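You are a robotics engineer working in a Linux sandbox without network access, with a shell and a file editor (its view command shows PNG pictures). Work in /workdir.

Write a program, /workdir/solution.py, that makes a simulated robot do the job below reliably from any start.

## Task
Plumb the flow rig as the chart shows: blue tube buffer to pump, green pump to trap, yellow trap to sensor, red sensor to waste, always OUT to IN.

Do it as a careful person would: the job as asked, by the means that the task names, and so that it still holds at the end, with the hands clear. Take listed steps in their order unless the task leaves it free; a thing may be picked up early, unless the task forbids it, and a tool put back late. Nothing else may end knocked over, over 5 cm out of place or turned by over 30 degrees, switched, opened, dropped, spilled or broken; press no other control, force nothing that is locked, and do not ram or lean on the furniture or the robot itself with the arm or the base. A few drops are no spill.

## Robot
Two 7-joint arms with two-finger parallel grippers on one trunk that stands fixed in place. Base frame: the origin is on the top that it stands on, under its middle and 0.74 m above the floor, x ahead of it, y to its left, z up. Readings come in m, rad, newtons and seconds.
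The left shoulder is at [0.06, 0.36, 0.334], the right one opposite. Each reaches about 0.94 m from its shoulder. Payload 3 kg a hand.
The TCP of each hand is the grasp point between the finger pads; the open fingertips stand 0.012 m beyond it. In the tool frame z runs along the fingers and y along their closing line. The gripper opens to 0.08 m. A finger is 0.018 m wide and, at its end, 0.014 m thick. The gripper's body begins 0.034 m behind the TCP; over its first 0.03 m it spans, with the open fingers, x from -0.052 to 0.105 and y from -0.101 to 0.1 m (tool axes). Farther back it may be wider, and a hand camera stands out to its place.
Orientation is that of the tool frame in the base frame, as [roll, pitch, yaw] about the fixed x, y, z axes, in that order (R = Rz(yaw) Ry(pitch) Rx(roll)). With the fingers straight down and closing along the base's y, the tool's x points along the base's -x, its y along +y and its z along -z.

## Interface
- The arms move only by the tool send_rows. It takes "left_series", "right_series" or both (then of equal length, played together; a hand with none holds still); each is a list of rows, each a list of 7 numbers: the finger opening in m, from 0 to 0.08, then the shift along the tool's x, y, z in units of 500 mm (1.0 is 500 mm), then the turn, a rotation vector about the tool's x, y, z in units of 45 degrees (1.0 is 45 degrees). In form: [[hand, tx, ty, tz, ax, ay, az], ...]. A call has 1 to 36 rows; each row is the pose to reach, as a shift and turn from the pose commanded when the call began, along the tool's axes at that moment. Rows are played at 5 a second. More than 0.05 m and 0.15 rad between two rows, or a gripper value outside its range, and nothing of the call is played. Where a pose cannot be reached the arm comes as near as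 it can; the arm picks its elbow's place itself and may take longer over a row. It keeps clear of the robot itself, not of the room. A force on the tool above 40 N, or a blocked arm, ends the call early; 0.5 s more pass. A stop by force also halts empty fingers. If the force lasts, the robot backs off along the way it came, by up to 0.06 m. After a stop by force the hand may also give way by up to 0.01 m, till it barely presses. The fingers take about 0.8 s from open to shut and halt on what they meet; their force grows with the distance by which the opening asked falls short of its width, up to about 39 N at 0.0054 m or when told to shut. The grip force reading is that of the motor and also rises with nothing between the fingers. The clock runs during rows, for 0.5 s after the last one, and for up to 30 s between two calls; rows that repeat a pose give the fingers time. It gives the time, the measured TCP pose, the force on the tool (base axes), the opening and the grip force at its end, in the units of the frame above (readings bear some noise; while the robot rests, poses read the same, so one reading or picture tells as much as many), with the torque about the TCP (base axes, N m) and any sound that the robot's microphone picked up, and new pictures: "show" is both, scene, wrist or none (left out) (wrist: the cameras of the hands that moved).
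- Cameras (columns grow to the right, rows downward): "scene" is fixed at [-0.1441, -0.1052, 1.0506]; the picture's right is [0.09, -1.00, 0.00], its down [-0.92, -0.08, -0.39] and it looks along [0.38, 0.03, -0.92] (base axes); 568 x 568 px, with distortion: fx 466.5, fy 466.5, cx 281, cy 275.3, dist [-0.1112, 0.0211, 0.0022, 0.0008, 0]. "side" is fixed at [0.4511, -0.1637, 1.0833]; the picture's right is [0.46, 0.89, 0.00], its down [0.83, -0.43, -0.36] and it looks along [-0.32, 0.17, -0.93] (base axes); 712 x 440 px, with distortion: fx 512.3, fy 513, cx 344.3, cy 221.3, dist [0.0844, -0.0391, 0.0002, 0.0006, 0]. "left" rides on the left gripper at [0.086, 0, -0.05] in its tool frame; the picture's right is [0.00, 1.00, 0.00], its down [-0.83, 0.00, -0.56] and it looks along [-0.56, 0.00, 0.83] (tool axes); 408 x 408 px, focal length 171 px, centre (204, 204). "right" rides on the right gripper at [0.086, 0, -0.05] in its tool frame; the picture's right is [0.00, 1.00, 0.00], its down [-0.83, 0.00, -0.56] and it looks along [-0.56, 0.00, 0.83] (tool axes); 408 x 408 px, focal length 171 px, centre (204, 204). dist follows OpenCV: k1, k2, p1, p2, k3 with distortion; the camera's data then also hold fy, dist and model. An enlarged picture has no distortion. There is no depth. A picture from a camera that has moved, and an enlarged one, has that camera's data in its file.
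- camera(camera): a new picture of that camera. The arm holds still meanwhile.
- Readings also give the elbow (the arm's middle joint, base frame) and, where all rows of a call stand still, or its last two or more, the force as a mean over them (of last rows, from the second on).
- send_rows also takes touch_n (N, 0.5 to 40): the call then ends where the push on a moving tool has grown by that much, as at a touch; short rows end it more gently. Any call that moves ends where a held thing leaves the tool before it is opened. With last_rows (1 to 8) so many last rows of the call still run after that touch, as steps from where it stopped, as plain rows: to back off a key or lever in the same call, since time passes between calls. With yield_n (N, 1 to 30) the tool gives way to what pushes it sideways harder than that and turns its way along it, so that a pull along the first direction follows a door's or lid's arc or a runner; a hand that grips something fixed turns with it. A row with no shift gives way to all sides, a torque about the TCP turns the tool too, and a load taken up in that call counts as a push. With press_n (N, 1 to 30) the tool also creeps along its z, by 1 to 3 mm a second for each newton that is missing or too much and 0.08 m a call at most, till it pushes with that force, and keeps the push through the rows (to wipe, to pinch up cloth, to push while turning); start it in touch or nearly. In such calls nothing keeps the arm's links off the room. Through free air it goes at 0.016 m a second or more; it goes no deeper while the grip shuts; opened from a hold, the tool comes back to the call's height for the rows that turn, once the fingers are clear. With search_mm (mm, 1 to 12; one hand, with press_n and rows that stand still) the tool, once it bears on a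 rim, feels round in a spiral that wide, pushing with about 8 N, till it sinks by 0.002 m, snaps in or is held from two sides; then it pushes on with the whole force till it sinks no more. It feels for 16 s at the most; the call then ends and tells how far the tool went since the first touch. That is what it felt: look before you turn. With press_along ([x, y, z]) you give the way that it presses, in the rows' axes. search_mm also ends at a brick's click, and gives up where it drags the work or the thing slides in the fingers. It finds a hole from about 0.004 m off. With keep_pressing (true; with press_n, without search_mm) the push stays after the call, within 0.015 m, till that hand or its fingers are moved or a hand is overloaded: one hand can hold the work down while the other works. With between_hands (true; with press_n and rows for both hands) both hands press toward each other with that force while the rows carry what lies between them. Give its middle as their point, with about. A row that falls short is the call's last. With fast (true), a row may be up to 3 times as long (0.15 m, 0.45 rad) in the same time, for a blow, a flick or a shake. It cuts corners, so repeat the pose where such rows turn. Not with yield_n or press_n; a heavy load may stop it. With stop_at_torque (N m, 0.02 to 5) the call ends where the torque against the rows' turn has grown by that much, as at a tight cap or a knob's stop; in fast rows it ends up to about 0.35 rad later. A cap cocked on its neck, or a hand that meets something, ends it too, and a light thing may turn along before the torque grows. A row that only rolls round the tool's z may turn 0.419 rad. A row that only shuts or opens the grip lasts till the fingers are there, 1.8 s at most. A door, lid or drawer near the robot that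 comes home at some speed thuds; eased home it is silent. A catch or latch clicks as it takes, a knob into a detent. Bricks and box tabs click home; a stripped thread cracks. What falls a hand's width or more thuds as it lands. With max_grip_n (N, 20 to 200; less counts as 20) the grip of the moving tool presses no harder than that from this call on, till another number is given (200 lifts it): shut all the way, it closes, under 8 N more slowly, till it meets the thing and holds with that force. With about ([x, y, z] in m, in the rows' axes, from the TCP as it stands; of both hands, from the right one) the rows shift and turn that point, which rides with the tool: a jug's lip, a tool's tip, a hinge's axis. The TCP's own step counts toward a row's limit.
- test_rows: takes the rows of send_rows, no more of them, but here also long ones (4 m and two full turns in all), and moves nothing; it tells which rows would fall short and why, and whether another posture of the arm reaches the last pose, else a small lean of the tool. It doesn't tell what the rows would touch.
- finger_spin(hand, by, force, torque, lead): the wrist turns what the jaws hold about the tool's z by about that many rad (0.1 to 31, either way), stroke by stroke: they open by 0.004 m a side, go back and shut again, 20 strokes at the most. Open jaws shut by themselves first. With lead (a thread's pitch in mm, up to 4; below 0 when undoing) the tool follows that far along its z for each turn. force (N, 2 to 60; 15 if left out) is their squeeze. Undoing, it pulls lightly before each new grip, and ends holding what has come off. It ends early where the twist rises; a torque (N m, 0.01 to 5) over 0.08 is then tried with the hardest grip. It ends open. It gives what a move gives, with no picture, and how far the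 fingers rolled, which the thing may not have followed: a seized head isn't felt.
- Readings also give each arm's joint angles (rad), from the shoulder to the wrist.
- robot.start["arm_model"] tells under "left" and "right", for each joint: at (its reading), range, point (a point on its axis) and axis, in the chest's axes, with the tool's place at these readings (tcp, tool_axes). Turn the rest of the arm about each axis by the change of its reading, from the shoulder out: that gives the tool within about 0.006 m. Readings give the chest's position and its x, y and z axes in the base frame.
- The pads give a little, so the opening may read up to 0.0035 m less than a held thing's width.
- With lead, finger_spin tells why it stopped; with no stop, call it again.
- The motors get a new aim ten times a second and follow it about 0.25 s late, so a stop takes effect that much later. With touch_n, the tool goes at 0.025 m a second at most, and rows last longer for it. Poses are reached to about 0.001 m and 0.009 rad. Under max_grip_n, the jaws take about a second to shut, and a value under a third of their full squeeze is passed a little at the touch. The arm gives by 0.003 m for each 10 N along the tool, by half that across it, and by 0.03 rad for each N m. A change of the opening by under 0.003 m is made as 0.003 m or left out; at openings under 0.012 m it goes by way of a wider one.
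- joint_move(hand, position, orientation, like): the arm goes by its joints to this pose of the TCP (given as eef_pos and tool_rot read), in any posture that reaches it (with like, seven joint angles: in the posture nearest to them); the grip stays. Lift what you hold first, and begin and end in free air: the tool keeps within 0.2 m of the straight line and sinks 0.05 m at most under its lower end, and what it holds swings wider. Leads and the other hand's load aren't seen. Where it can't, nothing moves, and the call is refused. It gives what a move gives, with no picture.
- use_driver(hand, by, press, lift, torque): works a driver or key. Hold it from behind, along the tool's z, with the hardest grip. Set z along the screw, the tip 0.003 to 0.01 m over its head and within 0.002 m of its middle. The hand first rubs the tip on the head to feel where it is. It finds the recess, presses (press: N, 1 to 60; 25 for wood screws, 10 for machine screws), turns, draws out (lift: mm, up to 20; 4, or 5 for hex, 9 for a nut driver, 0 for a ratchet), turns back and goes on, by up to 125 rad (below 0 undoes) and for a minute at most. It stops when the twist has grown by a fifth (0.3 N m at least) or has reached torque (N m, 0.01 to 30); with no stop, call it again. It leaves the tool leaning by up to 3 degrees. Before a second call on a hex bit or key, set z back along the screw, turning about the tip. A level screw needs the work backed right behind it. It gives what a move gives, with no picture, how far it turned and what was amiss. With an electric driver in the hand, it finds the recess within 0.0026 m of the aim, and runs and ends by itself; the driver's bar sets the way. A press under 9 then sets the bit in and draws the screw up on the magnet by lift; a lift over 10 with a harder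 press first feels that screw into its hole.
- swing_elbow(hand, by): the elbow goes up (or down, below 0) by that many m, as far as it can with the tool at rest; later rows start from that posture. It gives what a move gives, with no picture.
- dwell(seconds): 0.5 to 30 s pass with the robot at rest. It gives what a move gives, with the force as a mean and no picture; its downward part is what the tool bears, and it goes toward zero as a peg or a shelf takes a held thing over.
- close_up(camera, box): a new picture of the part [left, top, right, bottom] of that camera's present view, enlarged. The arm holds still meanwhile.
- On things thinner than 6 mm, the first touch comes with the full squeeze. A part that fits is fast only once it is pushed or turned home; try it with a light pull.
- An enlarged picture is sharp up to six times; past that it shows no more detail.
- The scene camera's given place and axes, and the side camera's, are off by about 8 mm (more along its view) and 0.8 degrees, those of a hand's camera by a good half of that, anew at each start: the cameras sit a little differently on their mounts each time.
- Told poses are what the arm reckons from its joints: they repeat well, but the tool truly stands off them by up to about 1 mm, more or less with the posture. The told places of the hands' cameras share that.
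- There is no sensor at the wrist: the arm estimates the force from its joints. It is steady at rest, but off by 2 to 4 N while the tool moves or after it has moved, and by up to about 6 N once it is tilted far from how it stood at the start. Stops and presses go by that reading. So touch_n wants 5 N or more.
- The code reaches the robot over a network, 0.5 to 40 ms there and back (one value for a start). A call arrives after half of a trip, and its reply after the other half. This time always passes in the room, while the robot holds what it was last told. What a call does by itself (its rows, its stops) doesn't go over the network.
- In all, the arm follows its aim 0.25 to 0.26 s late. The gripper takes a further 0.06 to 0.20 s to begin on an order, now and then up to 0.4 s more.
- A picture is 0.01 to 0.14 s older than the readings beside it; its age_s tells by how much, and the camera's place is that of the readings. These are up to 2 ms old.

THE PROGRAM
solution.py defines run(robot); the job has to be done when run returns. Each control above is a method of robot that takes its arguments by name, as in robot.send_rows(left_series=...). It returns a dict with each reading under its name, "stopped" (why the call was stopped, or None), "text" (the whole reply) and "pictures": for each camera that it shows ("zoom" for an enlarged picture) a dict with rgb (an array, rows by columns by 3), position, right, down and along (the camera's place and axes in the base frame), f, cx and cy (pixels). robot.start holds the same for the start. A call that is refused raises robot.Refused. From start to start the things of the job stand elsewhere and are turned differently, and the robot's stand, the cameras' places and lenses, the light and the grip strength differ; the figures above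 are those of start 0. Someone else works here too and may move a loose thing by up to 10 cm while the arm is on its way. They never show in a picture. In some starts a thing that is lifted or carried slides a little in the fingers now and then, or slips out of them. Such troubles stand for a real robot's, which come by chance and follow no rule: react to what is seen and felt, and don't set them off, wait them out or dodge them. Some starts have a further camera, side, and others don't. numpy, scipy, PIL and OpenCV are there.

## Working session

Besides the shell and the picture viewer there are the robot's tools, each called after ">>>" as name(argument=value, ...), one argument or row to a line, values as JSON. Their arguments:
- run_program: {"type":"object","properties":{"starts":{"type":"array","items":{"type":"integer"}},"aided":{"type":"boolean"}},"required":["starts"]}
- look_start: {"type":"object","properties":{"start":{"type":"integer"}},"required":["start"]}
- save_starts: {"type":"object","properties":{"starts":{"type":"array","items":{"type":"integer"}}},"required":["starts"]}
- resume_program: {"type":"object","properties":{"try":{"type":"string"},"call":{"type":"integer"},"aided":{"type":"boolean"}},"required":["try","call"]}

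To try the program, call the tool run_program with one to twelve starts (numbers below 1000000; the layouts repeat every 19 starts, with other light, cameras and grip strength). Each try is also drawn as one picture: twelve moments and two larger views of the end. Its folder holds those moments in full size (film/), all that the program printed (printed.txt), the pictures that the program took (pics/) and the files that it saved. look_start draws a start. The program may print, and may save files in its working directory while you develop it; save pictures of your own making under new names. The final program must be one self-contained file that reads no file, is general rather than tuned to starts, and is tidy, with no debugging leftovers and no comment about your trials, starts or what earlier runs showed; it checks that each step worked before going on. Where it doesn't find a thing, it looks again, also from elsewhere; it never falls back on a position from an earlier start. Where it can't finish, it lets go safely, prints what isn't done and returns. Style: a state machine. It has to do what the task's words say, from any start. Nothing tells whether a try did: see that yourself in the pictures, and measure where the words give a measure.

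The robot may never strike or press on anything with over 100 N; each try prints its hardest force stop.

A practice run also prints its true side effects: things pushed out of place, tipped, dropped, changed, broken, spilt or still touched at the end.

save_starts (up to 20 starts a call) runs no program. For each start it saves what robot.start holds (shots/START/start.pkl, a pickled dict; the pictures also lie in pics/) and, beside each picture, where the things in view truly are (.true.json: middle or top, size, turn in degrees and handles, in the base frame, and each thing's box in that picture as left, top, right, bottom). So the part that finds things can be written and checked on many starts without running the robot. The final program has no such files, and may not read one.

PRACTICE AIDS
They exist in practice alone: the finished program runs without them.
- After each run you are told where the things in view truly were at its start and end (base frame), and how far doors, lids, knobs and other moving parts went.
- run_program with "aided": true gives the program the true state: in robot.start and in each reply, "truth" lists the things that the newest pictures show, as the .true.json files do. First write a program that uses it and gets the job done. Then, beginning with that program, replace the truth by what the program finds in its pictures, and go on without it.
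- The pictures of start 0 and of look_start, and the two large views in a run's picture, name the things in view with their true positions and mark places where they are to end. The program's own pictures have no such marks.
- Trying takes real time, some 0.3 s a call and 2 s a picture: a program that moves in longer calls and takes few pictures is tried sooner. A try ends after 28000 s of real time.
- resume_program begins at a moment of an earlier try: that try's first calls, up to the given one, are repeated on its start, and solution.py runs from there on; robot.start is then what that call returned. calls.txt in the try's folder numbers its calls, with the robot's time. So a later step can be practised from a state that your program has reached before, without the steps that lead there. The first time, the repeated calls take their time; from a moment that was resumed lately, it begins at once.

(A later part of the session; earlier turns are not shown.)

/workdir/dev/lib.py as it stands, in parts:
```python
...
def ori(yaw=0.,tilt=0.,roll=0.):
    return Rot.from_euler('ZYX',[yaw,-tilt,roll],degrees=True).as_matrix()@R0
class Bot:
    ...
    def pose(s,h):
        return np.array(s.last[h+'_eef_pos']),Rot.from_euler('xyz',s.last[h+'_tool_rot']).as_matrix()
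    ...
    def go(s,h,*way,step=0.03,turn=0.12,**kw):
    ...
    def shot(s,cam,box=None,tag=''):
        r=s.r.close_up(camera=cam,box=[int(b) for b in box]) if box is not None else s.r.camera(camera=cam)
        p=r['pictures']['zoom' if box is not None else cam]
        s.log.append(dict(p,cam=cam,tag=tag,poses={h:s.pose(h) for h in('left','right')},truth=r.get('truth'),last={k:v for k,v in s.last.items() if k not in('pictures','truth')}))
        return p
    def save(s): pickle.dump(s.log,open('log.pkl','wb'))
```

```bash
cd /workdir && cat > dev/e9.py <<'EOF'
def box_for(b,h,pts):
    p,R=b.pose(h); c=p+R@np.array([0.086,0,-0.05]); C=np.array([[0,1,0],[-0.8267,0,-0.5627],[-0.5627,0,0.8267]])@R.T
    d=(np.array(pts)-c)@C.T; uv=np.clip(204+171.2*d[:,:2]/d[:,2:],0,408)
    lo,hi=uv.min(0),uv.max(0); s=min(max(hi-lo),408); m=np.clip((lo+hi)/2,s/2,408-s/2)
    return [m[0]-s/2,m[1]-s/2,m[0]+s/2,m[1]+s/2]
def run(robot):
    b=Bot(robot); T=robot.start['truth']
    y0=0.05 if robot.start['right_eef_pos'][1]>-0.08 else 0
    for h,s in (('left',-1),('right',1)):
        p,_=b.pose(h); b.go(h,([min(p[0],0.55),p[1],0.42],ori()),([0.42,-0.40*s,0.42],ori()),step=0.045)
    for h,s,col in (('left',-1,'green'),('right',1,'yellow')):
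        b.go(h,([0.27,-0.1*s,0.34],ori()),([0.24,0.0,0.26],ori(0,-5)),step=0.045)
        b.shot(h,tag='wide')
        for p,R in [([0.22,y0-0.03*s,0.11],ori(30*s,10)),([0.22,y0+0.04*s,0.11],ori(-25*s,10)),([0.225,y0+0.16*s,0.10],ori(0,22)),([0.22,y0+0.10*s,0.16],ori(0,-10,-15*s))]:
            b.go(h,(p,R),step=0.045,turn=0.14)
            b.shot(h,[64,64,344,344],tag='cal')
        for c in (col,'blue' if s<0 else 'red'):
            yc=np.mean([t['centre'][1] for t in T if t['name']==c+' connector'])
            ym=s*np.clip(s*yc,0.01,0.12)
            pts=[[x,yc+d,0] for x in (0.08,0.28) for d in(-0.11,0.11)]
            for p,R in [([0.20,ym+0.09*s,0.16],ori(0,0)),([0.26,ym,0.18],ori(0,-20)),([0.20,ym-0.09*s,0.16],ori(0,0))]:
                b.go(h,(p,R),step=0.045,turn=0.14)
                b.shot(h,box_for(b,h,pts),tag='near '+c)
        b.go(h,([0.27,-0.1*s,0.34],ori()),([0.42,-0.40*s,0.42],ori()),step=0.045)
    b.save()
EOF
cat dev/lib.py dev/e9.py > solution.py
```

```text
(no output)
```

>>> run_program(
  starts=[3,6,10,14,15,11,2,9],
  aided=true,
)

```text
start 3: the program ran to its end; ended at 43 s after 48 calls; force stops 0; side effects: pressed on wallx- with the arm or base; picture: runs/012_start3/film.png
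truly, at the start (base frame, m): yellow tube middle [0.054, 0.146, 0.005]; yellow connector middle [0.151, 0.167, 0.007], turned -99.0 degrees; yellow connector middle [0.164, 0.122, 0.007], turned -92.0 degrees; red tube middle [0.124, 0.156, 0.003]; red connector middle [0.218, 0.208, 0.007], turned -74.0 degrees; red connector middle [0.23, 0.159, 0.007], turned -75.0 degrees; blue tube middle [0.139, -0.094, 0.003]; blue connector middle [0.225, -0.03, 0.007], turned -67.0 degrees; blue connector middle [0.244, -0.076, 0.007], turned -67.0 degrees; green tube middle [0.085, -0.156, 0.004]; green connector middle [0.17, -0.092, 0.007], turned -67.0 degrees; green connector middle [0.19, -0.138, 0.007], turned -66.0 degrees; plumbing chart middle [0.511, 0.031, 0.133], turned -93.0 degrees
truly, at the end (base frame, m): yellow tube middle [0.054, 0.146, 0.005]; yellow connector middle [0.151, 0.167, 0.007], turned -99.0 degrees; yellow connector middle [0.164, 0.122, 0.007], turned -92.0 degrees; red tube middle [0.124, 0.156, 0.003]; red connector middle [0.218, 0.208, 0.007], turned -74.0 degrees; red connector middle [0.23, 0.159, 0.007], turned -75.0 degrees; blue tube middle [0.139, -0.094, 0.003]; blue connector middle [0.225, -0.03, 0.007], turned -67.0 degrees; blue connector middle [0.244, -0.076, 0.007], turned -67.0 degrees; green tube middle [0.085, -0.156, 0.004]; green connector middle [0.17, -0.092, 0.007], turned -67.0 degrees; green connector middle [0.19, -0.138, 0.007], turned -66.0 degrees; plumbing chart middle [0.511, 0.031, 0.133], turned -93.0 degrees
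   ] err [0.1 0.3 0. ] [-0.3  -0.29  0.09] F [-0.8, 1.7, -0.7] w 0.0799 0.0 stop None
    ['hardest press of base, trunk or arm so far: 282 N', 'stops so far: 1']
go right t 33.2 p [0.2226 0.1739 0.1356] err [  2.6  23.9 -24.4] [  6.27 -12.91   0.74] F [1.5, 2.6, -0.1] w 0.0799 0.1 stop None
    ['right hand out of reach, approached as far as the arm can: row 4 (row 4: the arm would meet the other arm; short by 0.017 m and 0.122 rad)', 'hardest press of base, trunk or arm so far: 282 N', 'stops so far: 1']
go right t 34.0 p [0.2225 0.174  0.1355] err [ 22.5 -36.  -24.5] [-8.83 -3.06  0.89] F [1.4, 2.5, 0.0] w 0.0799 0.1 stop None
    ['right hand out of reach, approached as far as the arm can: row 1 (row 1: the arm would meet the other arm; short by 0.025 m and 0.087 rad)', 'hardest press of base, trunk or arm so far: 282 N', 'stops so far: 1']
go right t 34.8 p [0.2225 0.174  0.1356] err [-37.5  54.  -44.4] [ -8.59 -23.02   2.42] F [1.6, 2.3, 0.0] w 0.0799 0.0 stop None
    ['right hand out of reach, approached as far as the arm can: row 1 (row 1: the arm would meet the other arm; short by 0.02 m and 0.105 rad)', 'hardest press of base, trunk or arm so far: 282 N', 'stops so far: 1']
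go right t 36.3 p [0.1999 0.0302 0.1596] err [-0.1  0.2 -0.4] [0.32 0.   0.09] F [-0.1, 1.3, 0.9] w 0.0799 0.0 stop None
    ['hardest press of base, trunk or arm so far: 282 N', 'stops so far: 1']
go right t 37.7 p [0.2    0.1774 0.1596] err [  0.  -32.6  -0.4] [-0.38  0.11  0.09] F [-1.2, -1.1, -0.1] w 0.0799 0.1 stop None
    ['right hand out of reach, approached as far as the arm can: row 4 (row 4: the arm would meet the other arm; short by 0.032 m and 0.0 rad)', 'hardest press of base, trunk or arm so far: 282 N', 'stops so far: 1']
go right t 38.5 p [0.2    0.1773 0.1599] err [-60.   57.3 -20.1] [ -0.19 -19.89   0.13] F [-1.2, -1.0, 0.1] w 0.0799 0.0 stop None
    ['right hand out of reach, approached as far as the arm can: row 1 (row 1: the arm would meet the other arm; short by 0.029 m and 0.122 rad)', 'hardest press of base, trunk or arm so far: 282 N', 'stops so far: 1']
go right t 39.9 p [0.1996 0.0297 0.1602] err [-0.4 -0.3  0.2] [-0.03  0.11 -0.03] F [-1.0, 2.6, 0.4] w 0.0799 0.0 stop None
    ['hardest press of base, trunk or arm so far: 282 N', 'stops so far: 1']
go right t 43.2 p [ 0.4184 -0.3996  0.4196] err [-1.6  0.4 -0.4] [0.09 0.11 0.09] F [0.3, 0.6, -0.1] w 0.0799 0.1 stop None
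    ['hardest press of base, trunk or arm so far: 282 N', 'stops so far: 1']

start 6: the program ran to its end; ended at 44 s after 48 calls; force stops 0; side effects: none; picture: runs/012_start6/film.png
truly, at the start (base frame, m): yellow tube middle [0.084, 0.117, 0.004]; yellow connector middle [0.157, 0.195, 0.007], turned -57.0 degrees; yellow connector middle [0.185, 0.154, 0.007], turned -59.0 degrees; red tube middle [0.101, 0.074, 0.004]; red connector middle [0.216, 0.074, 0.007], turned -99.0 degrees; red connector middle [0.187, 0.024, 0.007], turned -99.0 degrees; blue tube middle [0.076, -0.106, 0.003]; blue connector middle [0.179, -0.079, 0.007], turned -89.0 degrees; blue connector middle [0.18, -0.129, 0.007], turned -89.0 degrees; green tube middle [0.146, -0.151, 0.003]; green connector middle [0.255, -0.138, 0.007], turned -124.0 degrees; green connector middle [0.228, -0.179, 0.007], turned -124.0 degrees; plumbing chart middle [0.519, 0.09, 0.133], turned -94.0 degrees
truly, at the end (base frame, m): yellow tube middle [0.084, 0.117, 0.004]; yellow connector middle [0.157, 0.195, 0.007], turned -57.0 degrees; yellow connector middle [0.185, 0.154, 0.007], turned -59.0 degrees; red tube middle [0.101, 0.074, 0.004]; red connector middle [0.216, 0.074, 0.007], turned -99.0 degrees; red connector middle [0.187, 0.024, 0.007], turned -99.0 degrees; blue tube middle [0.076, -0.106, 0.003]; blue connector middle [0.179, -0.079, 0.007], turned -89.0 degrees; blue connector middle [0.18, -0.129, 0.007], turned -89.0 degrees; green tube middle [0.146, -0.151, 0.003]; green connector middle [0.255, -0.138, 0.007], turned -124.0 degrees; green connector middle [0.228, -0.179, 0.007], turned -124.0 degrees
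 1.4, 0.5] w 0.08 0.1 stop None
go left t 13.9 p [ 0.2201 -0.0998  0.16  ] err [0.1 0.2 0. ] [-0.07 -0.03  0.1 ] F [1.4, 1.5, -1.2] w 0.08 0.1 stop None
go left t 15.1 p [ 0.1994 -0.2098  0.1598] err [-0.6  0.2 -0.2] [0.43 0.23 0.2 ] F [0.0, 0.9, -0.2] w 0.08 0.2 stop None
go left t 16.2 p [ 0.2601 -0.1202  0.1802] err [ 0.1 -0.2  0.2] [-0.57 -0.17 -0.17] F [0.0, 0.4, -1.1] w 0.08 0.1 stop None
go left t 17.4 p [ 0.2005 -0.0299  0.1595] err [ 0.5  0.1 -0.5] [-0.09 -0.    0.32] F [0.1, -0.2, 0.3] w 0.08 0.1 stop None
go left t 18.8 p [ 0.1997 -0.194   0.1588] err [-0.3  0.  -1.2] [ 0.61  0.23 -0.21] F [0.3, -0.5, -0.1] w 0.08 0.1 stop None
go left t 19.9 p [ 0.2587 -0.1042  0.1806] err [-1.3 -0.2  0.6] [-0.57 -0.23 -0.29] F [-0.7, -0.4, -3.4] w 0.08 0.1 stop None
go left t 21.1 p [ 0.2009 -0.0131  0.1603] err [0.9 0.9 0.3] [-0.21 -0.12  0.38] F [-1.5, -0.5, -1.8] w 0.08 0.0 stop None
go left t 24.3 p [0.4213 0.3959 0.4235] err [ 1.3 -4.1  3.5] [0.38 0.11 0.03] F [-1.4, 0.0, 0.6] w 0.08 0.1 stop None
go right t 27.0 p [ 2.399e-01 -2.000e-04  2.594e-01] err [-0.1 -0.2 -0.6] [-0.43 -0.19 -0.17] F [-0.4, -1.9, 0.0] w 0.08 0.1 stop None
go right t 28.7 p [ 0.2196 -0.0295  0.1106] err [-0.4  0.5  0.6] [0.42 0.01 0.07] F [0.2, -0.8, -0.9] w 0.08 0.1 stop None
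go right t 30.8 p [0.2203 0.0408 0.1102] err [0.3 0.8 0.2] [0.05 0.33 0.2 ] F [-0.7, 0.0, -0.8] w 0.08 0.0 stop None
go right t 32.2 p [0.225  0.1593 0.0993] err [ 0.  -0.7 -0.7] [-0.08 -0.17 -0.13] F [-0.3, 0.2, -1.8] w 0.08 0.1 stop None
go right t 33.8 p [0.2198 0.1004 0.16  ] err [-0.2  0.4  0. ] [-0.04 -0.09  0.04] F [-1.7, 0.8, -0.8] w 0.08 0.0 stop None
go right t 34.9 p [0.2004 0.2098 0.1603] err [ 0.4 -0.2  0.3] [-0.38  0.11 -0.02] F [-0.4, -1.9, -0.6] w 0.08 0.0 stop None
go right t 36.1 p [0.2591 0.1207 0.1796] err [-0.9  0.7 -0.4] [ 0.84 -0.11  0.3 ] F [-0.4, -1.1, 1.7] w 0.08 0.1 stop None
go right t 37.2 p [0.2007 0.0287 0.1604] err [ 0.7 -1.3  0.4] [-0.09  0.11 -0.43] F [-0.2, -1.1, -0.2] w 0.08 0.1 stop None
go right t 38.4 p [0.1997 0.1397 0.1592] err [-0.3  0.7 -0.8] [-0.72 -0.06  0.02] F [-0.5, -0.6, 0.3] w 0.08 0.2 stop None
go right t 39.8 p [0.2601 0.0486 0.1799] err [ 0.1 -0.4 -0.1] [ 0.57 -0.12  0.23] F [-0.9, -1.6, 1.5] w 0.08 0.0 stop None
go right t 40.9 p [ 0.1993 -0.0412  0.1602] err [-0.7 -0.2  0.2] [-0.03  0.11 -0.21] F [-0.8, -0.3, -0.7] w 0.08 0.2 stop None
go right t 44.1 p [ 0.4211 -0.3988  0.4201] err [1.1 1.2 0.1] [0.21 0.11 0.09] F [-0.3, -0.5, -0.3] w 0.08 0.1 stop None

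start 10: the program ran to its end; ended at 41 s after 48 calls; force stops 1, the hardest at 44 N; side effects: pressed on wallx- with the arm or base; picture: runs/012_start10/film.png
truly, at the start (base frame, m): yellow tube middle [0.155, 0.105, 0.003]; yellow connector middle [0.225, 0.185, 0.007], turned -56.0 degrees; yellow connector middle [0.255, 0.145, 0.007], turned -55.0 degrees; red tube middle [0.072, 0.091, 0.005]; red connector middle [0.177, 0.071, 0.007], turned -110.0 degrees; red connector middle [0.165, 0.057, 0.007], turned -97.0 degrees; blue tube middle [0.123, -0.019, 0.003]; blue connector middle [0.221, -0.057, 0.007], turned -122.0 degrees; blue connector middle [0.195, -0.099, 0.007], turned -127.0 degrees; green tube middle [0.141, -0.197, 0.003]; green connector middle [0.248, -0.203, 0.007], turned -106.0 degrees; green connector middle [0.234, -0.251, 0.007], turned -106.0 degrees; plumbing chart middle [0.514, 0.004, 0.133], turned -90.0 degrees
truly, at the end (base frame, m): yellow tube middle [0.155, 0.105, 0.003]; yellow connector middle [0.225, 0.185, 0.007], turned -56.0 degrees; yellow connector middle [0.255, 0.145, 0.007], turned -55.0 degrees; red tube middle [0.072, 0.091, 0.005]; red connector middle [0.177, 0.071, 0.007], turned -110.0 degrees; red connector middle [0.165, 0.057, 0.007], turned -97.0 degrees; blue tube middle [0.123, -0.019, 0.003]; blue connector middle [0.221, -0.057, 0.007], turned -122.0 degrees; blue connector middle [0.195, -0.099, 0.007], turned -127.0 degrees; green tube middle [0.141, -0.197, 0.003]; green connector middle [0.248, -0.203, 0.007], turned -106.0 degrees; green connector middle [0.234, -0.251, 0.007], turned -106.0 degrees; plumbing chart middle [0.514, 0.004, 0.133],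 turned -90.0 degrees
se, trunk or arm so far: 168 N', 'stops so far: 2, the hardest at 44 N']
go right t 37.0 p [0.2228 0.1475 0.1165] err [-37.2  27.5 -63.5] [ -3.22 -34.     1.16] F [-0.2, -0.3, -0.3] w 0.08 0.0 stop None
    ['right hand out of reach, approached as far as the arm can: row 1 (row 1: the arm would meet the other arm; short by 0.016 m and 0.122 rad)', 'head pan, tilt: [0.003, 1.114]', 'hardest press of base, trunk or arm so far: 168 N', 'stops so far: 2, the hardest at 44 N']
go right t 37.8 p [0.2229 0.1475 0.1165] err [ 22.9 117.5 -43.5] [ -3.33 -14.01   0.58] F [-0.2, -0.3, -0.2] w 0.08 0.0 stop None
    ['right hand out of reach, approached as far as the arm can: row 1 (row 1: the arm would meet the other arm; short by 0.042 m and 0.087 rad)', 'head pan, tilt: [0.003, 1.114]', 'hardest press of base, trunk or arm so far: 168 N', 'stops so far: 2, the hardest at 44 N']
go right t 38.5 p [0.2229 0.1475 0.1165] err [ 22.9  -6.5 -43.5] [ -3.33 -14.01   0.58] F [-0.2, -0.3, -0.3] w 0.08 0.1 stop None
    ['right hand out of reach, approached as far as the arm can: row 1 (row 1: the arm would meet the other arm; short by 0.025 m and 0.122 rad)', 'head pan, tilt: [0.003, 1.114]', 'hardest press of base, trunk or arm so far: 168 N', 'stops so far: 2, the hardest at 44 N']
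go right t 39.3 p [0.2229 0.1475 0.1165] err [-37.1  83.5 -63.5] [ -3.22 -34.     1.16] F [-0.2, -0.3, -0.3] w 0.08 0.0 stop None
    ['right hand out of reach, approached as far as the arm can: row 1 (row 1: the arm would meet the other arm; short by 0.022 m and 0.122 rad)', 'head pan, tilt: [0.003, 1.114]', 'hardest press of base, trunk or arm so far: 168 N', 'stops so far: 2, the hardest at 44 N']
go right t 40.1 p [0.2229 0.1475 0.1165] err [ 22.9 173.5 -43.5] [ -3.33 -14.01   0.58] F [-0.2, -0.3, -0.3] w 0.08 0.0 stop None
    ['right hand out of reach, approached as far as the arm can: row 1 (row 1: the arm would meet the other arm; short by 0.036 m and 0.052 rad)', 'head pan, tilt: [0.003, 1.114]', 'hardest press of base, trunk or arm so far: 168 N', 'stops so far: 2, the hardest at 44 N']
go right t 40.9 p [0.2229 0.1475 0.1165] err [-197.1  547.5 -303.5] [ -3.33 -14.01   0.58] F [-0.2, -0.3, -0.3] w 0.08 0.0 stop None
    ['right hand out of reach, approached as far as the arm can: row 1 (row 1: the arm would meet the other arm; short by 0.042 m and 0.035 rad)', 'head pan, tilt: [0.003, 1.114]', 'hardest press of base, trunk or arm so far: 168 N', 'stops so far: 2, the hardest at 44 N']

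start 14: the program crashed; ended at 0 s after 1 calls; force stops 0; side effects: none; picture: runs/012_start14/film.png
truly, at the start (base frame, m): yellow tube middle [0.08, 0.19, 0.004]; yellow connector middle [0.175, 0.243, 0.007], turned -72.0 degrees; yellow connector middle [0.182, 0.199, 0.007], turned -70.0 degrees; red tube middle [0.123, 0.137, 0.004]; red connector middle [0.223, 0.161, 0.007], turned -95.0 degrees; red connector middle [0.23, 0.109, 0.007], turned -91.0 degrees; blue tube middle [0.067, -0.118, 0.003]; blue connector middle [0.151, -0.053, 0.007], turned -66.0 degrees; blue connector middle [0.171, -0.099, 0.007], turned -66.0 degrees; green tube middle [0.137, -0.152, 0.003]; green connector middle [0.239, -0.11, 0.007], turned -95.0 degrees; green connector middle [0.235, -0.16, 0.007], turned -95.0 degrees; plumbing chart middle [0.507, -0.003, 0.133], turned -91.0 degrees
truly, at the end (base frame, m): yellow tube middle [0.08, 0.19, 0.004]; yellow connector middle [0.175, 0.243, 0.007], turned -72.0 degrees; yellow connector middle [0.182, 0.199, 0.007], turned -70.0 degrees; red tube middle [0.123, 0.137, 0.004]; red connector middle [0.223, 0.161, 0.007], turned -95.0 degrees; red connector middle [0.23, 0.109, 0.007], turned -91.0 degrees; blue tube middle [0.067, -0.118, 0.003]; blue connector middle [0.151, -0.053, 0.007], turned -66.0 degrees; blue connector middle [0.171, -0.099, 0.007], turned -66.0 degrees; green tube middle [0.137, -0.152, 0.003]; green connector middle [0.239, -0.11, 0.007], turned -95.0 degrees; green connector middle [0.235, -0.16, 0.007], turned -95.0 degrees; plumbing chart middle [0.507, -0.003, 0.133], turned -91.0 degrees
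Traceback (most recent call last):
  File "solution.py", line 53, in run
    p,_=b.pose(h); b.go(h,([min(p[0],0.55),p[1],0.42],ori()),([0.42,-0.40*s,0.42],ori()),step=0.045)
                   ~~~~^^^^^^^^^^^^^^^^^^^^^^^^^^^^^^^^^^^^^^^^^^^^^^^^^^^^^^^^^^^^^^^^^^^^^^^^^^^^^
  File "solution.py", line 31, in go
    r=s.upd(s.r.send_rows(**{h+'_series':s.enc(h,rows[i:i+36])},**kw))
            ~~~~~~~~~~~~~^^^^^^^^^^^^^^^^^^^^^^^^^^^^^^^^^^^^^^^^^^^^
Refused: 0.0801 is not a number from 0 to 0.08

start 15: the program ran to its end; ended at 44 s after 48 calls; force stops 1, the hardest at 52 N; side effects: pressed on wallx- with the arm or base; picture: runs/012_start15/film.png
truly, at the start (base frame, m): yellow tube middle [0.134, 0.146, 0.005]; yellow connector middle [0.229, 0.199, 0.007], turned -73.0 degrees; yellow connector middle [0.238, 0.149, 0.007], turned -74.0 degrees; red tube middle [0.099, 0.075, 0.004]; red connector middle [0.2, 0.053, 0.007], turned -118.0 degrees; red connector middle [0.185, 0.009, 0.007], turned -115.0 degrees; blue tube middle [0.121, -0.09, 0.003]; blue connector middle [0.228, -0.082, 0.007], turned -99.0 degrees; blue connector middle [0.22, -0.131, 0.007], turned -99.0 degrees; green tube middle [0.009, -0.2, 0.003]; green connector middle [0.097, -0.139, 0.007], turned -69.0 degrees; green connector middle [0.114, -0.186, 0.007], turned -69.0 degrees; plumbing chart middle [0.526, 0.012, 0.133], turned -89.0 degrees
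truly, at the end (base frame, m): yellow tube middle [0.134, 0.146, 0.005]; yellow connector middle [0.229, 0.199, 0.007], turned -73.0 degrees; yellow connector middle [0.238, 0.149, 0.007], turned -74.0 degrees; red tube middle [0.099, 0.075, 0.004]; red connector middle [0.2, 0.053, 0.007], turned -118.0 degrees; red connector middle [0.185, 0.009, 0.007], turned -115.0 degrees; blue tube middle [0.121, -0.09, 0.003]; blue connector middle [0.228, -0.082, 0.007], turned -99.0 degrees; blue connector middle [0.22, -0.131, 0.007], turned -99.0 degrees; green tube middle [0.009, -0.2, 0.003]; green connector middle [0.097, -0.139, 0.007], turned -69.0 degrees; green connector middle [0.114, -0.186, 0.007], turned -69.0 degrees; plumbing chart middle [0.526, 0.012, 0.133], turned -89.0 degrees
9] F [-1.7, 0.7, -0.3] w 0.08 0.0 stop None
    ['right hand out of reach, approached as far as the arm can: row 1 (row 1: the arm would meet the other arm; short by 0.04 m and 0.122 rad)', 'hardest press of base, trunk or arm so far: 330 N', 'stops so far: 3, the hardest at 52 N']
go right t 40.2 p [0.2226 0.1459 0.1165] err [-37.4  25.9 -63.5] [ -3.3  -34.28   0.88] F [-1.7, 0.7, -0.3] w 0.08 0.0 stop None
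    ['right hand out of reach, approached as far as the arm can: row 1 (row 1: the arm would meet the other arm; short by 0.016 m and 0.122 rad)', 'hardest press of base, trunk or arm so far: 330 N', 'stops so far: 3, the hardest at 52 N']
go right t 41.0 p [0.2226 0.1459 0.1165] err [ 22.6 115.9 -43.5] [ -3.36 -14.28   0.29] F [-1.9, 0.7, -0.3] w 0.08 0.0 stop None
    ['right hand out of reach, approached as far as the arm can: row 1 (row 1: the arm would meet the other arm; short by 0.042 m and 0.087 rad)', 'hardest press of base, trunk or arm so far: 330 N', 'stops so far: 3, the hardest at 52 N']
go right t 41.8 p [0.2226 0.1459 0.1165] err [ 22.6  24.9 -43.5] [ -3.36 -14.28   0.29] F [-1.7, 0.7, -0.3] w 0.08 0.0 stop None
    ['right hand out of reach, approached as far as the arm can: row 1 (row 1: the arm would meet the other arm; short by 0.027 m and 0.122 rad)', 'hardest press of base, trunk or arm so far: 330 N', 'stops so far: 3, the hardest at 52 N']
go right t 42.6 p [0.2226 0.1459 0.1165] err [-37.4 114.9 -63.5] [ -3.3  -34.28   0.88] F [-1.7, 0.5, -0.2] w 0.08 0.1 stop None
    ['right hand out of reach, approached as far as the arm can: row 1 (row 1: the arm would meet the other arm; short by 0.027 m and 0.122 rad)', 'hardest press of base, trunk or arm so far: 330 N', 'stops so far: 3, the hardest at 52 N']
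go right t 43.4 p [0.2226 0.1459 0.1165] err [ 22.6 204.9 -43.5] [ -3.36 -14.28   0.29] F [-1.8, 0.6, -0.3] w 0.08 0.1 stop None
    ['right hand out of reach, approached as far as the arm can: row 1 (row 1: the arm would meet the other arm; short by 0.042 m and 0.052 rad)', 'hardest press of base, trunk or arm so far: 330 N', 'stops so far: 3, the hardest at 52 N']
go right t 44.2 p [0.2226 0.1459 0.1165] err [-197.4  545.9 -303.5] [ -3.36 -14.28   0.29] F [-1.7, 0.8, -0.2] w 0.08 0.1 stop None
    ['right hand out of reach, approached as far as the arm can: row 1 (row 1: the arm would meet the other arm; short by 0.042 m and 0.035 rad)', 'hardest press of base, trunk or arm so far: 330 N', 'stops so far: 3, the hardest at 52 N']

start 11: the program ran to its end; ended at 40 s after 48 calls; force stops 1, the hardest at 40 N; side effects: none; picture: runs/012_start11/film.png
truly, at the start (base frame, m): yellow tube middle [0.096, 0.152, 0.005]; yellow connector middle [0.165, 0.233, 0.007], turned -54.0 degrees; yellow connector middle [0.194, 0.194, 0.007], turned -53.0 degrees; red tube middle [0.105, 0.141, 0.005]; red connector middle [0.204, 0.102, 0.007], turned -126.0 degrees; red connector middle [0.174, 0.059, 0.007], turned -125.0 degrees; blue tube middle [0.058, -0.087, 0.004]; blue connector middle [0.14, -0.018, 0.007], turned -63.0 degrees; blue connector middle [0.162, -0.063, 0.007], turned -63.0 degrees; green tube middle [0.14, -0.117, 0.003]; green connector middle [0.246, -0.13, 0.007], turned -110.0 degrees; green connector middle [0.229, -0.177, 0.007], turned -110.0 degrees; plumbing chart middle [0.508, -0.004, 0.133], turned -91.0 degrees
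truly, at the end (base frame, m): yellow tube middle [0.096, 0.152, 0.005]; yellow connector middle [0.165, 0.233, 0.007], turned -54.0 degrees; yellow connector middle [0.194, 0.194, 0.007], turned -53.0 degrees; red tube middle [0.105, 0.141, 0.005]; red connector middle [0.204, 0.102, 0.007], turned -126.0 degrees; red connector middle [0.174, 0.059, 0.007], turned -125.0 degrees; blue tube middle [0.058, -0.087, 0.004]; blue connector middle [0.14, -0.018, 0.007], turned -63.0 degrees; blue connector middle [0.162, -0.063, 0.007], turned -63.0 degrees; green tube middle [0.14, -0.117, 0.003]; green connector middle [0.246, -0.13, 0.007], turned -110.0 degrees; green connector middle [0.229, -0.177, 0.007], turned -110.0 degrees; plumbing chart middle [0.508, -0.004, 0.133], turned -91.0 degrees
F [-0.6, -0.6, -1.1] w 0.08 0.0 stop None
    ['right hand out of reach, approached as far as the arm can: row 1 (row 1: the arm would meet the other arm; short by 0.041 m and 0.122 rad)', 'hardest press of base, trunk or arm so far: 119 N', 'stops so far: 2, the hardest at 40 N']
go right t 36.7 p [0.2232 0.1459 0.1147] err [-36.8  25.9 -65.3] [ -3.37 -34.51   1.04] F [-0.9, -0.5, -1.0] w 0.08 0.0 stop None
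    ['right hand out of reach, approached as far as the arm can: row 1 (row 1: the arm would meet the other arm; short by 0.016 m and 0.122 rad)', 'hardest press of base, trunk or arm so far: 119 N', 'stops so far: 2, the hardest at 40 N']
go right t 37.5 p [0.2232 0.1459 0.1147] err [ 23.2 115.9 -45.3] [ -3.45 -14.52   0.43] F [-0.7, -0.6, -1.1] w 0.08 0.0 stop None
    ['right hand out of reach, approached as far as the arm can: row 1 (row 1: the arm would meet the other arm; short by 0.042 m and 0.087 rad)', 'hardest press of base, trunk or arm so far: 119 N', 'stops so far: 2, the hardest at 40 N']
go right t 38.2 p [0.2232 0.1459 0.1147] err [ 23.2 -24.6 -45.3] [ -3.45 -14.52   0.43] F [-0.8, -0.4, -1.2] w 0.08 0.0 stop None
    ['right hand out of reach, approached as far as the arm can: row 1 (row 1: the arm would meet the other arm; short by 0.028 m and 0.122 rad)', 'hardest press of base, trunk or arm so far: 119 N', 'stops so far: 2, the hardest at 40 N']
go right t 39.0 p [0.2232 0.1459 0.1147] err [-36.8  65.4 -65.3] [ -3.37 -34.51   1.04] F [-0.8, -0.6, -1.1] w 0.08 0.0 stop None
    ['right hand out of reach, approached as far as the arm can: row 1 (row 1: the arm would meet the other arm; short by 0.02 m and 0.122 rad)', 'hardest press of base, trunk or arm so far: 119 N', 'stops so far: 2, the hardest at 40 N']
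go right t 39.7 p [0.2224 0.1448 0.1147] err [ 22.4 154.3 -45.3] [ -3.45 -14.52   0.43] F [-0.8, 0.8, -0.6] w 0.08 0.0 stop None
    ['right hand out of reach, approached as far as the arm can: row 1 (row 1: the arm would meet the other arm; short by 0.04 m and 0.07 rad)', 'hardest press of base, trunk or arm so far: 119 N', 'stops so far: 2, the hardest at 40 N']
go right t 40.4 p [0.2224 0.1448 0.1146] err [-197.6  544.8 -305.4] [ -3.45 -14.52   0.43] F [-0.7, 0.8, -0.7] w 0.08 0.1 stop None
    ['right hand out of reach, approached as far as the arm can: row 1 (row 1: the arm would meet the other arm; short by 0.042 m and 0.035 rad)', 'hardest press of base, trunk or arm so far: 119 N', 'stops so far: 2, the hardest at 40 N']

start 2: the program ran to its end; ended at 44 s after 48 calls; force stops 1, the hardest at 55 N; side effects: pressed on wallx- with the arm or base; picture: runs/012_start2/film.png
truly, at the start (base frame, m): yellow tube middle [0.024, 0.2, 0.003]; yellow connector middle [0.131, 0.192, 0.007], turned -108.0 degrees; yellow connector middle [0.115, 0.145, 0.007], turned -108.0 degrees; red tube middle [0.125, 0.006, 0.005]; red connector middle [0.214, 0.067, 0.007], turned -71.0 degrees; red connector middle [0.231, 0.014, 0.007], turned -70.0 degrees; blue tube middle [0.137, 0.01, 0.004]; blue connector middle [0.238, -0.027, 0.006], turned -124.0 degrees; blue connector middle [0.209, -0.068, 0.006], turned -123.0 degrees; green tube middle [0.059, -0.181, 0.003]; green connector middle [0.162, -0.155, 0.007], turned -90.0 degrees; green connector middle [0.163, -0.205, 0.007], turned -90.0 degrees; plumbing chart middle [0.522, -0.006, 0.133], turned -88.0 degrees
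truly, at the end (base frame, m): yellow tube middle [0.024, 0.2, 0.003]; yellow connector middle [0.131, 0.192, 0.007], turned -108.0 degrees; yellow connector middle [0.115, 0.145, 0.007], turned -108.0 degrees; red tube middle [0.125, 0.006, 0.005]; red connector middle [0.214, 0.067, 0.007], turned -71.0 degrees; red connector middle [0.231, 0.014, 0.007], turned -70.0 degrees; blue tube middle [0.137, 0.01, 0.004]; blue connector middle [0.238, -0.027, 0.006], turned -124.0 degrees; blue connector middle [0.209, -0.068, 0.006], turned -123.0 degrees; green tube middle [0.059, -0.181, 0.003]; green connector middle [0.162, -0.155, 0.007], turned -90.0 degrees; green connector middle [0.163, -0.205, 0.007], turned -90.0 degrees; plumbing chart middle [0.522, -0.006, 0.133], turned -88.0 degrees
2] F [-0.5, -0.2, 0.1] w 0.08 0.1 stop None
    ['right hand out of reach, approached as far as the arm can: row 1 (row 1: the arm would meet the other arm; short by 0.039 m and 0.122 rad)', 'hardest press of base, trunk or arm so far: 312 N', 'stops so far: 3, the hardest at 55 N']
go right t 40.0 p [0.2223 0.1462 0.1174] err [-37.7  26.2 -62.6] [ -3.75 -33.19   0.99] F [-0.4, -0.3, 0.1] w 0.08 0.1 stop None
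    ['right hand out of reach, approached as far as the arm can: row 1 (row 1: the arm would meet the other arm; short by 0.015 m and 0.122 rad)', 'hardest press of base, trunk or arm so far: 312 N', 'stops so far: 3, the hardest at 55 N']
go right t 40.8 p [0.2223 0.1462 0.1173] err [ 22.3 116.2 -42.7] [ -3.82 -13.2    0.32] F [-0.4, -0.4, 0.1] w 0.08 0.1 stop None
    ['right hand out of reach, approached as far as the arm can: row 1 (row 1: the arm would meet the other arm; short by 0.042 m and 0.087 rad)', 'hardest press of base, trunk or arm so far: 312 N', 'stops so far: 3, the hardest at 55 N']
go right t 41.6 p [0.2223 0.1462 0.1173] err [ 22.3  15.7 -42.7] [ -3.82 -13.2    0.32] F [-0.3, -0.2, 0.0] w 0.08 0.1 stop None
    ['right hand out of reach, approached as far as the arm can: row 1 (row 1: the arm would meet the other arm; short by 0.025 m and 0.122 rad)', 'hardest press of base, trunk or arm so far: 312 N', 'stops so far: 3, the hardest at 55 N']
go right t 42.3 p [0.2223 0.1462 0.1173] err [-37.7 105.7 -62.7] [ -3.75 -33.19   0.99] F [-0.5, -0.3, 0.0] w 0.08 0.1 stop None
    ['right hand out of reach, approached as far as the arm can: row 1 (row 1: the arm would meet the other arm; short by 0.026 m and 0.122 rad)', 'hardest press of base, trunk or arm so far: 312 N', 'stops so far: 3, the hardest at 55 N']
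go right t 43.0 p [0.2223 0.1462 0.1173] err [ 22.3 195.7 -42.7] [ -3.82 -13.2    0.32] F [-0.5, -0.3, 0.1] w 0.08 0.1 stop None
    ['right hand out of reach, approached as far as the arm can: row 1 (row 1: the arm would meet the other arm; short by 0.04 m and 0.052 rad)', 'hardest press of base, trunk or arm so far: 312 N', 'stops so far: 3, the hardest at 55 N']
go right t 43.8 p [0.2223 0.1462 0.1173] err [-197.7  546.2 -302.7] [ -3.82 -13.2    0.32] F [-0.4, -0.2, 0.1] w 0.08 0.0 stop None
    ['right hand out of reach, approached as far as the arm can: row 1 (row 1: the arm would meet the other arm; short by 0.042 m and 0.035 rad)', 'hardest press of base, trunk or arm so far: 312 N', 'stops so far: 3, the hardest at 55 N']

start 9: the program ran to its end; ended at 40 s after 48 calls; force stops 1, the hardest at 45 N; side effects: none; picture: runs/012_start9/film.png
truly, at the start (base frame, m): yellow tube middle [0.021, 0.147, 0.005]; yellow connector middle [0.126, 0.165, 0.007], turned -95.0 degrees; yellow connector middle [0.124, 0.117, 0.007], turned -92.0 degrees; red tube middle [0.106, 0.124, 0.003]; red connector middle [0.203, 0.08, 0.007], turned -128.0 degrees; red connector middle [0.172, 0.04, 0.007], turned -128.0 degrees; blue tube middle [0.121, -0.099, 0.003]; blue connector middle [0.195, -0.022, 0.007], turned -57.0 degrees; blue connector middle [0.222, -0.064, 0.007], turned -57.0 degrees; green tube middle [0.078, -0.202, 0.003]; green connector middle [0.185, -0.195, 0.007], turned -100.0 degrees; green connector middle [0.176, -0.244, 0.007], turned -100.0 degrees; plumbing chart middle [0.522, -0.015, 0.133], turned -89.0 degrees
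truly, at the end (base frame, m): yellow tube middle [0.021, 0.147, 0.005]; yellow connector middle [0.126, 0.165, 0.007], turned -95.0 degrees; yellow connector middle [0.124, 0.117, 0.007], turned -92.0 degrees; red tube middle [0.106, 0.124, 0.003]; red connector middle [0.203, 0.08, 0.007], turned -128.0 degrees; red connector middle [0.172, 0.04, 0.007], turned -128.0 degrees; blue tube middle [0.121, -0.099, 0.003]; blue connector middle [0.195, -0.022, 0.007], turned -57.0 degrees; blue connector middle [0.222, -0.064, 0.007], turned -57.0 degrees; green tube middle [0.078, -0.202, 0.003]; green connector middle [0.185, -0.195, 0.007], turned -100.0 degrees; green connector middle [0.176, -0.244, 0.007], turned -100.0 degrees; plumbing chart middle [0.522, -0.015, 0.133], turned -89.0 degrees
ardest press of base, trunk or arm so far: 124 N', 'stops so far: 2, the hardest at 45 N']
go right t 35.9 p [0.2236 0.1469 0.115 ] err [-36.4  26.9 -65. ] [ -3.3  -34.23   1.27] F [-0.9, 0.8, -1.0] w 0.08 0.0 stop None
    ['right hand out of reach, approached as far as the arm can: row 1 (row 1: the arm would meet the other arm; short by 0.016 m and 0.122 rad)', 'head pan, tilt: [0.08, 1.14]', 'hardest press of base, trunk or arm so far: 124 N', 'stops so far: 2, the hardest at 45 N']
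go right t 36.7 p [0.2236 0.1469 0.115 ] err [ 23.6 116.9 -45. ] [ -3.43 -14.24   0.67] F [-0.8, 0.8, -0.9] w 0.08 0.1 stop None
    ['right hand out of reach, approached as far as the arm can: row 1 (row 1: the arm would meet the other arm; short by 0.043 m and 0.087 rad)', 'head pan, tilt: [0.08, 1.14]', 'hardest press of base, trunk or arm so far: 124 N', 'stops so far: 2, the hardest at 45 N']
go right t 37.4 p [0.2236 0.1469 0.115 ] err [ 23.6  -3.1 -45. ] [ -3.43 -14.24   0.67] F [-0.8, 0.8, -0.9] w 0.08 0.1 stop None
    ['right hand out of reach, approached as far as the arm can: row 1 (row 1: the arm would meet the other arm; short by 0.025 m and 0.122 rad)', 'head pan, tilt: [0.08, 1.14]', 'hardest press of base, trunk or arm so far: 124 N', 'stops so far: 2, the hardest at 45 N']
go right t 38.2 p [0.2236 0.1469 0.115 ] err [-36.4  86.9 -65. ] [ -3.3  -34.23   1.27] F [-0.9, 0.9, -1.0] w 0.08 0.1 stop None
    ['right hand out of reach, approached as far as the arm can: row 1 (row 1: the arm would meet the other arm; short by 0.023 m and 0.122 rad)', 'head pan, tilt: [0.08, 1.14]', 'hardest press of base, trunk or arm so far: 124 N', 'stops so far: 2, the hardest at 45 N']
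go right t 39.0 p [0.2236 0.1469 0.115 ] err [ 23.6 176.9 -45. ] [ -3.43 -14.24   0.67] F [-0.8, 0.8, -1.0] w 0.08 0.1 stop None
    ['right hand out of reach, approached as far as the arm can: row 1 (row 1: the arm would meet the other arm; short by 0.037 m and 0.052 rad)', 'head pan, tilt: [0.08, 1.14]', 'hardest press of base, trunk or arm so far: 124 N', 'stops so far: 2, the hardest at 45 N']
go right t 39.7 p [0.2236 0.1469 0.115 ] err [-196.4  546.9 -305. ] [ -3.43 -14.24   0.67] F [-0.9, 0.8, -1.0] w 0.08 0.0 stop None
    ['right hand out of reach, approached as far as the arm can: row 1 (row 1: the arm would meet the other arm; short by 0.042 m and 0.035 rad)', 'head pan, tilt: [0.08, 1.14]', 'hardest press of base, trunk or arm so far: 124 N', 'stops so far: 2, the hardest at 45 N']
```

```bash
cd /workdir; ls runs; grep -h -B1 "^    \[" runs/01[2-9]*/printed.txt | cut -c1-250 | head -30
```

```text
002_start0
003_start0
004_start0
005_start0
006_start0
007_start0
009_start0
010_start0
011_start0
012_start10
012_start11
012_start14
012_start15
012_start2
012_start3
012_start6
012_start9
go left t 2.3 p [0.4194 0.4001 0.4199] err [-0.6  0.1 -0.1] [ 0.09  0.11 -0.09] F [-0.6, -0.3, 0.6] w 0.08 0.0 stop None
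    ['head pan, tilt: [0.003, 1.114]']
go right t 5.2 p [ 0.4207 -0.4003  0.42  ] err [ 0.7 -0.3  0. ] [0.02 0.   0.03] F [0.5, -0.2, -0.1] w 0.08 0.1 stop None
    ['head pan, tilt: [0.003, 1.114]']
go left t 7.9 p [0.2413 0.0004 0.2597] err [ 1.3  0.4 -0.3] [ 0.09 -0.42  0.26] F [0.3, 0.8, 1.3] w 0.08 0.0 stop None
    ['head pan, tilt: [0.003, 1.114]']
go left t 9.6 p [0.219  0.029  0.1105] err [-1.  -1.   0.5] [-0.26  0.18 -0.34] F [0.4, 0.5, 0.5] w 0.08 0.0 stop None
    ['head pan, tilt: [0.003, 1.114]']
go left t 11.6 p [ 0.2203 -0.0399  0.1089] err [ 0.3  0.1 -1.1] [ 0.32 -0.07  0.46] F [-1.4, 0.3, 0.3] w 0.08 0.1 stop None
    ['head pan, tilt: [0.003, 1.114]']
go left t 13.0 p [ 0.2248 -0.1604  0.1005] err [-0.2 -0.4  0.5] [ 0.03  0.23 -0.19] F [-0.7, 0.0, 1.0] w 0.08 0.1 stop None
    ['head pan, tilt: [0.003, 1.114]']
go left t 14.5 p [ 0.2191 -0.0995  0.1598] err [-0.9  0.5 -0.2] [-0.29 -0.09 -0.44] F [0.8, -0.2, 0.8] w 0.08 0.0 stop None
    ['head pan, tilt: [0.003, 1.114]']
go left t 16.2 p [ 0.2017 -0.21    0.1607] err [1.7 0.  0.7] [0.32 0.   0.49] F [0.2, 1.2, -0.3] w 0.08 0.0 stop None
    ['head pan, tilt: [0.003, 1.114]']
go left t 17.5 p [ 0.2599 -0.1206  0.1795] err [-0.1 -0.6 -0.5] [-0.35 -0.   -0.31] F [-0.4, -0.2, 0.2] w 0.08 0.2 stop None
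    ['head pan, tilt: [0.003, 1.114]']
go left t 18.7 p [ 0.2004 -0.0297  0.16  ] err [0.4 0.3 0. ] [-0.09 -0.17  0.49] F [-0.3, -0.1, 0.3] w 0.08 0.1 stop None
    ['head pan, tilt: [0.003, 1.114]']
go left t 20.2 p [ 0.1992 -0.1679  0.1589] err [-0.8  0.1 -1.1] [ 0.21 -0.11 -0.03] F [0.7, 0.8, 0.2] w 0.08 0.1 stop None
    ['head pan, tilt: [0.003, 1.114]']
go left t 21.4 p [ 0.2596 -0.0786  0.1805] err [-0.4 -0.6  0.5] [-0.57  0.4  -0.57] F [-1.2, -0.7, 0.8] w 0.08 0.0 stop None
    ['head pan, tilt: [0.003, 1.114]']
go left t 22.6 p [0.2002 0.0121 0.1603] err [0.2 0.1 0.3] [ 0.21 -0.29  0.32] F [0.4, 0.4, 1.0] w 0.08 0.1 stop None
    ['head pan, tilt: [0.003, 1.114]']
go left t 26.0 p [0.2857 0.1264 0.3486] err [-134.3 -273.6  -71.4] [ 0.09  0.11 -0.09] F [-0.3, 0.8, 1.2] w 0.08 0.1 stop stopped in row 8 (left hand): the arm was blocked (forearm on something outside); the commanded pose is now the measured one
    ['the left forearm leant on something, up to 171 N', 'head pan, tilt: [0.003, 1.114]', 'hardest press of base, trunk or arm so far: 168 N', 'stops so far: 1', 'stopped in row 8 (left hand): the arm was blocked (forearm on something outside); the 
go right t 28.6 p [ 0.2615 -0.0717  0.3151] err [ 21.5 -71.7  55.1] [ 0.02 -3.68 -0.49] F [-0.3, -0.4, 0.7] w 0.08 0.1 stop stopped in row 11 (left hand): the force on the tool passed its limit at 44 N (the readings are from after the stop) (hand on 
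    ['right hand out of reach, approached as far as the arm can: row 11 (row 11: the arm would meet the other arm; short by 0.025 m and 0.017 rad)', 'head pan, tilt: [0.003, 1.114]', 'hardest press of base, trunk or arm so far: 168 N', 'stops so far:
```

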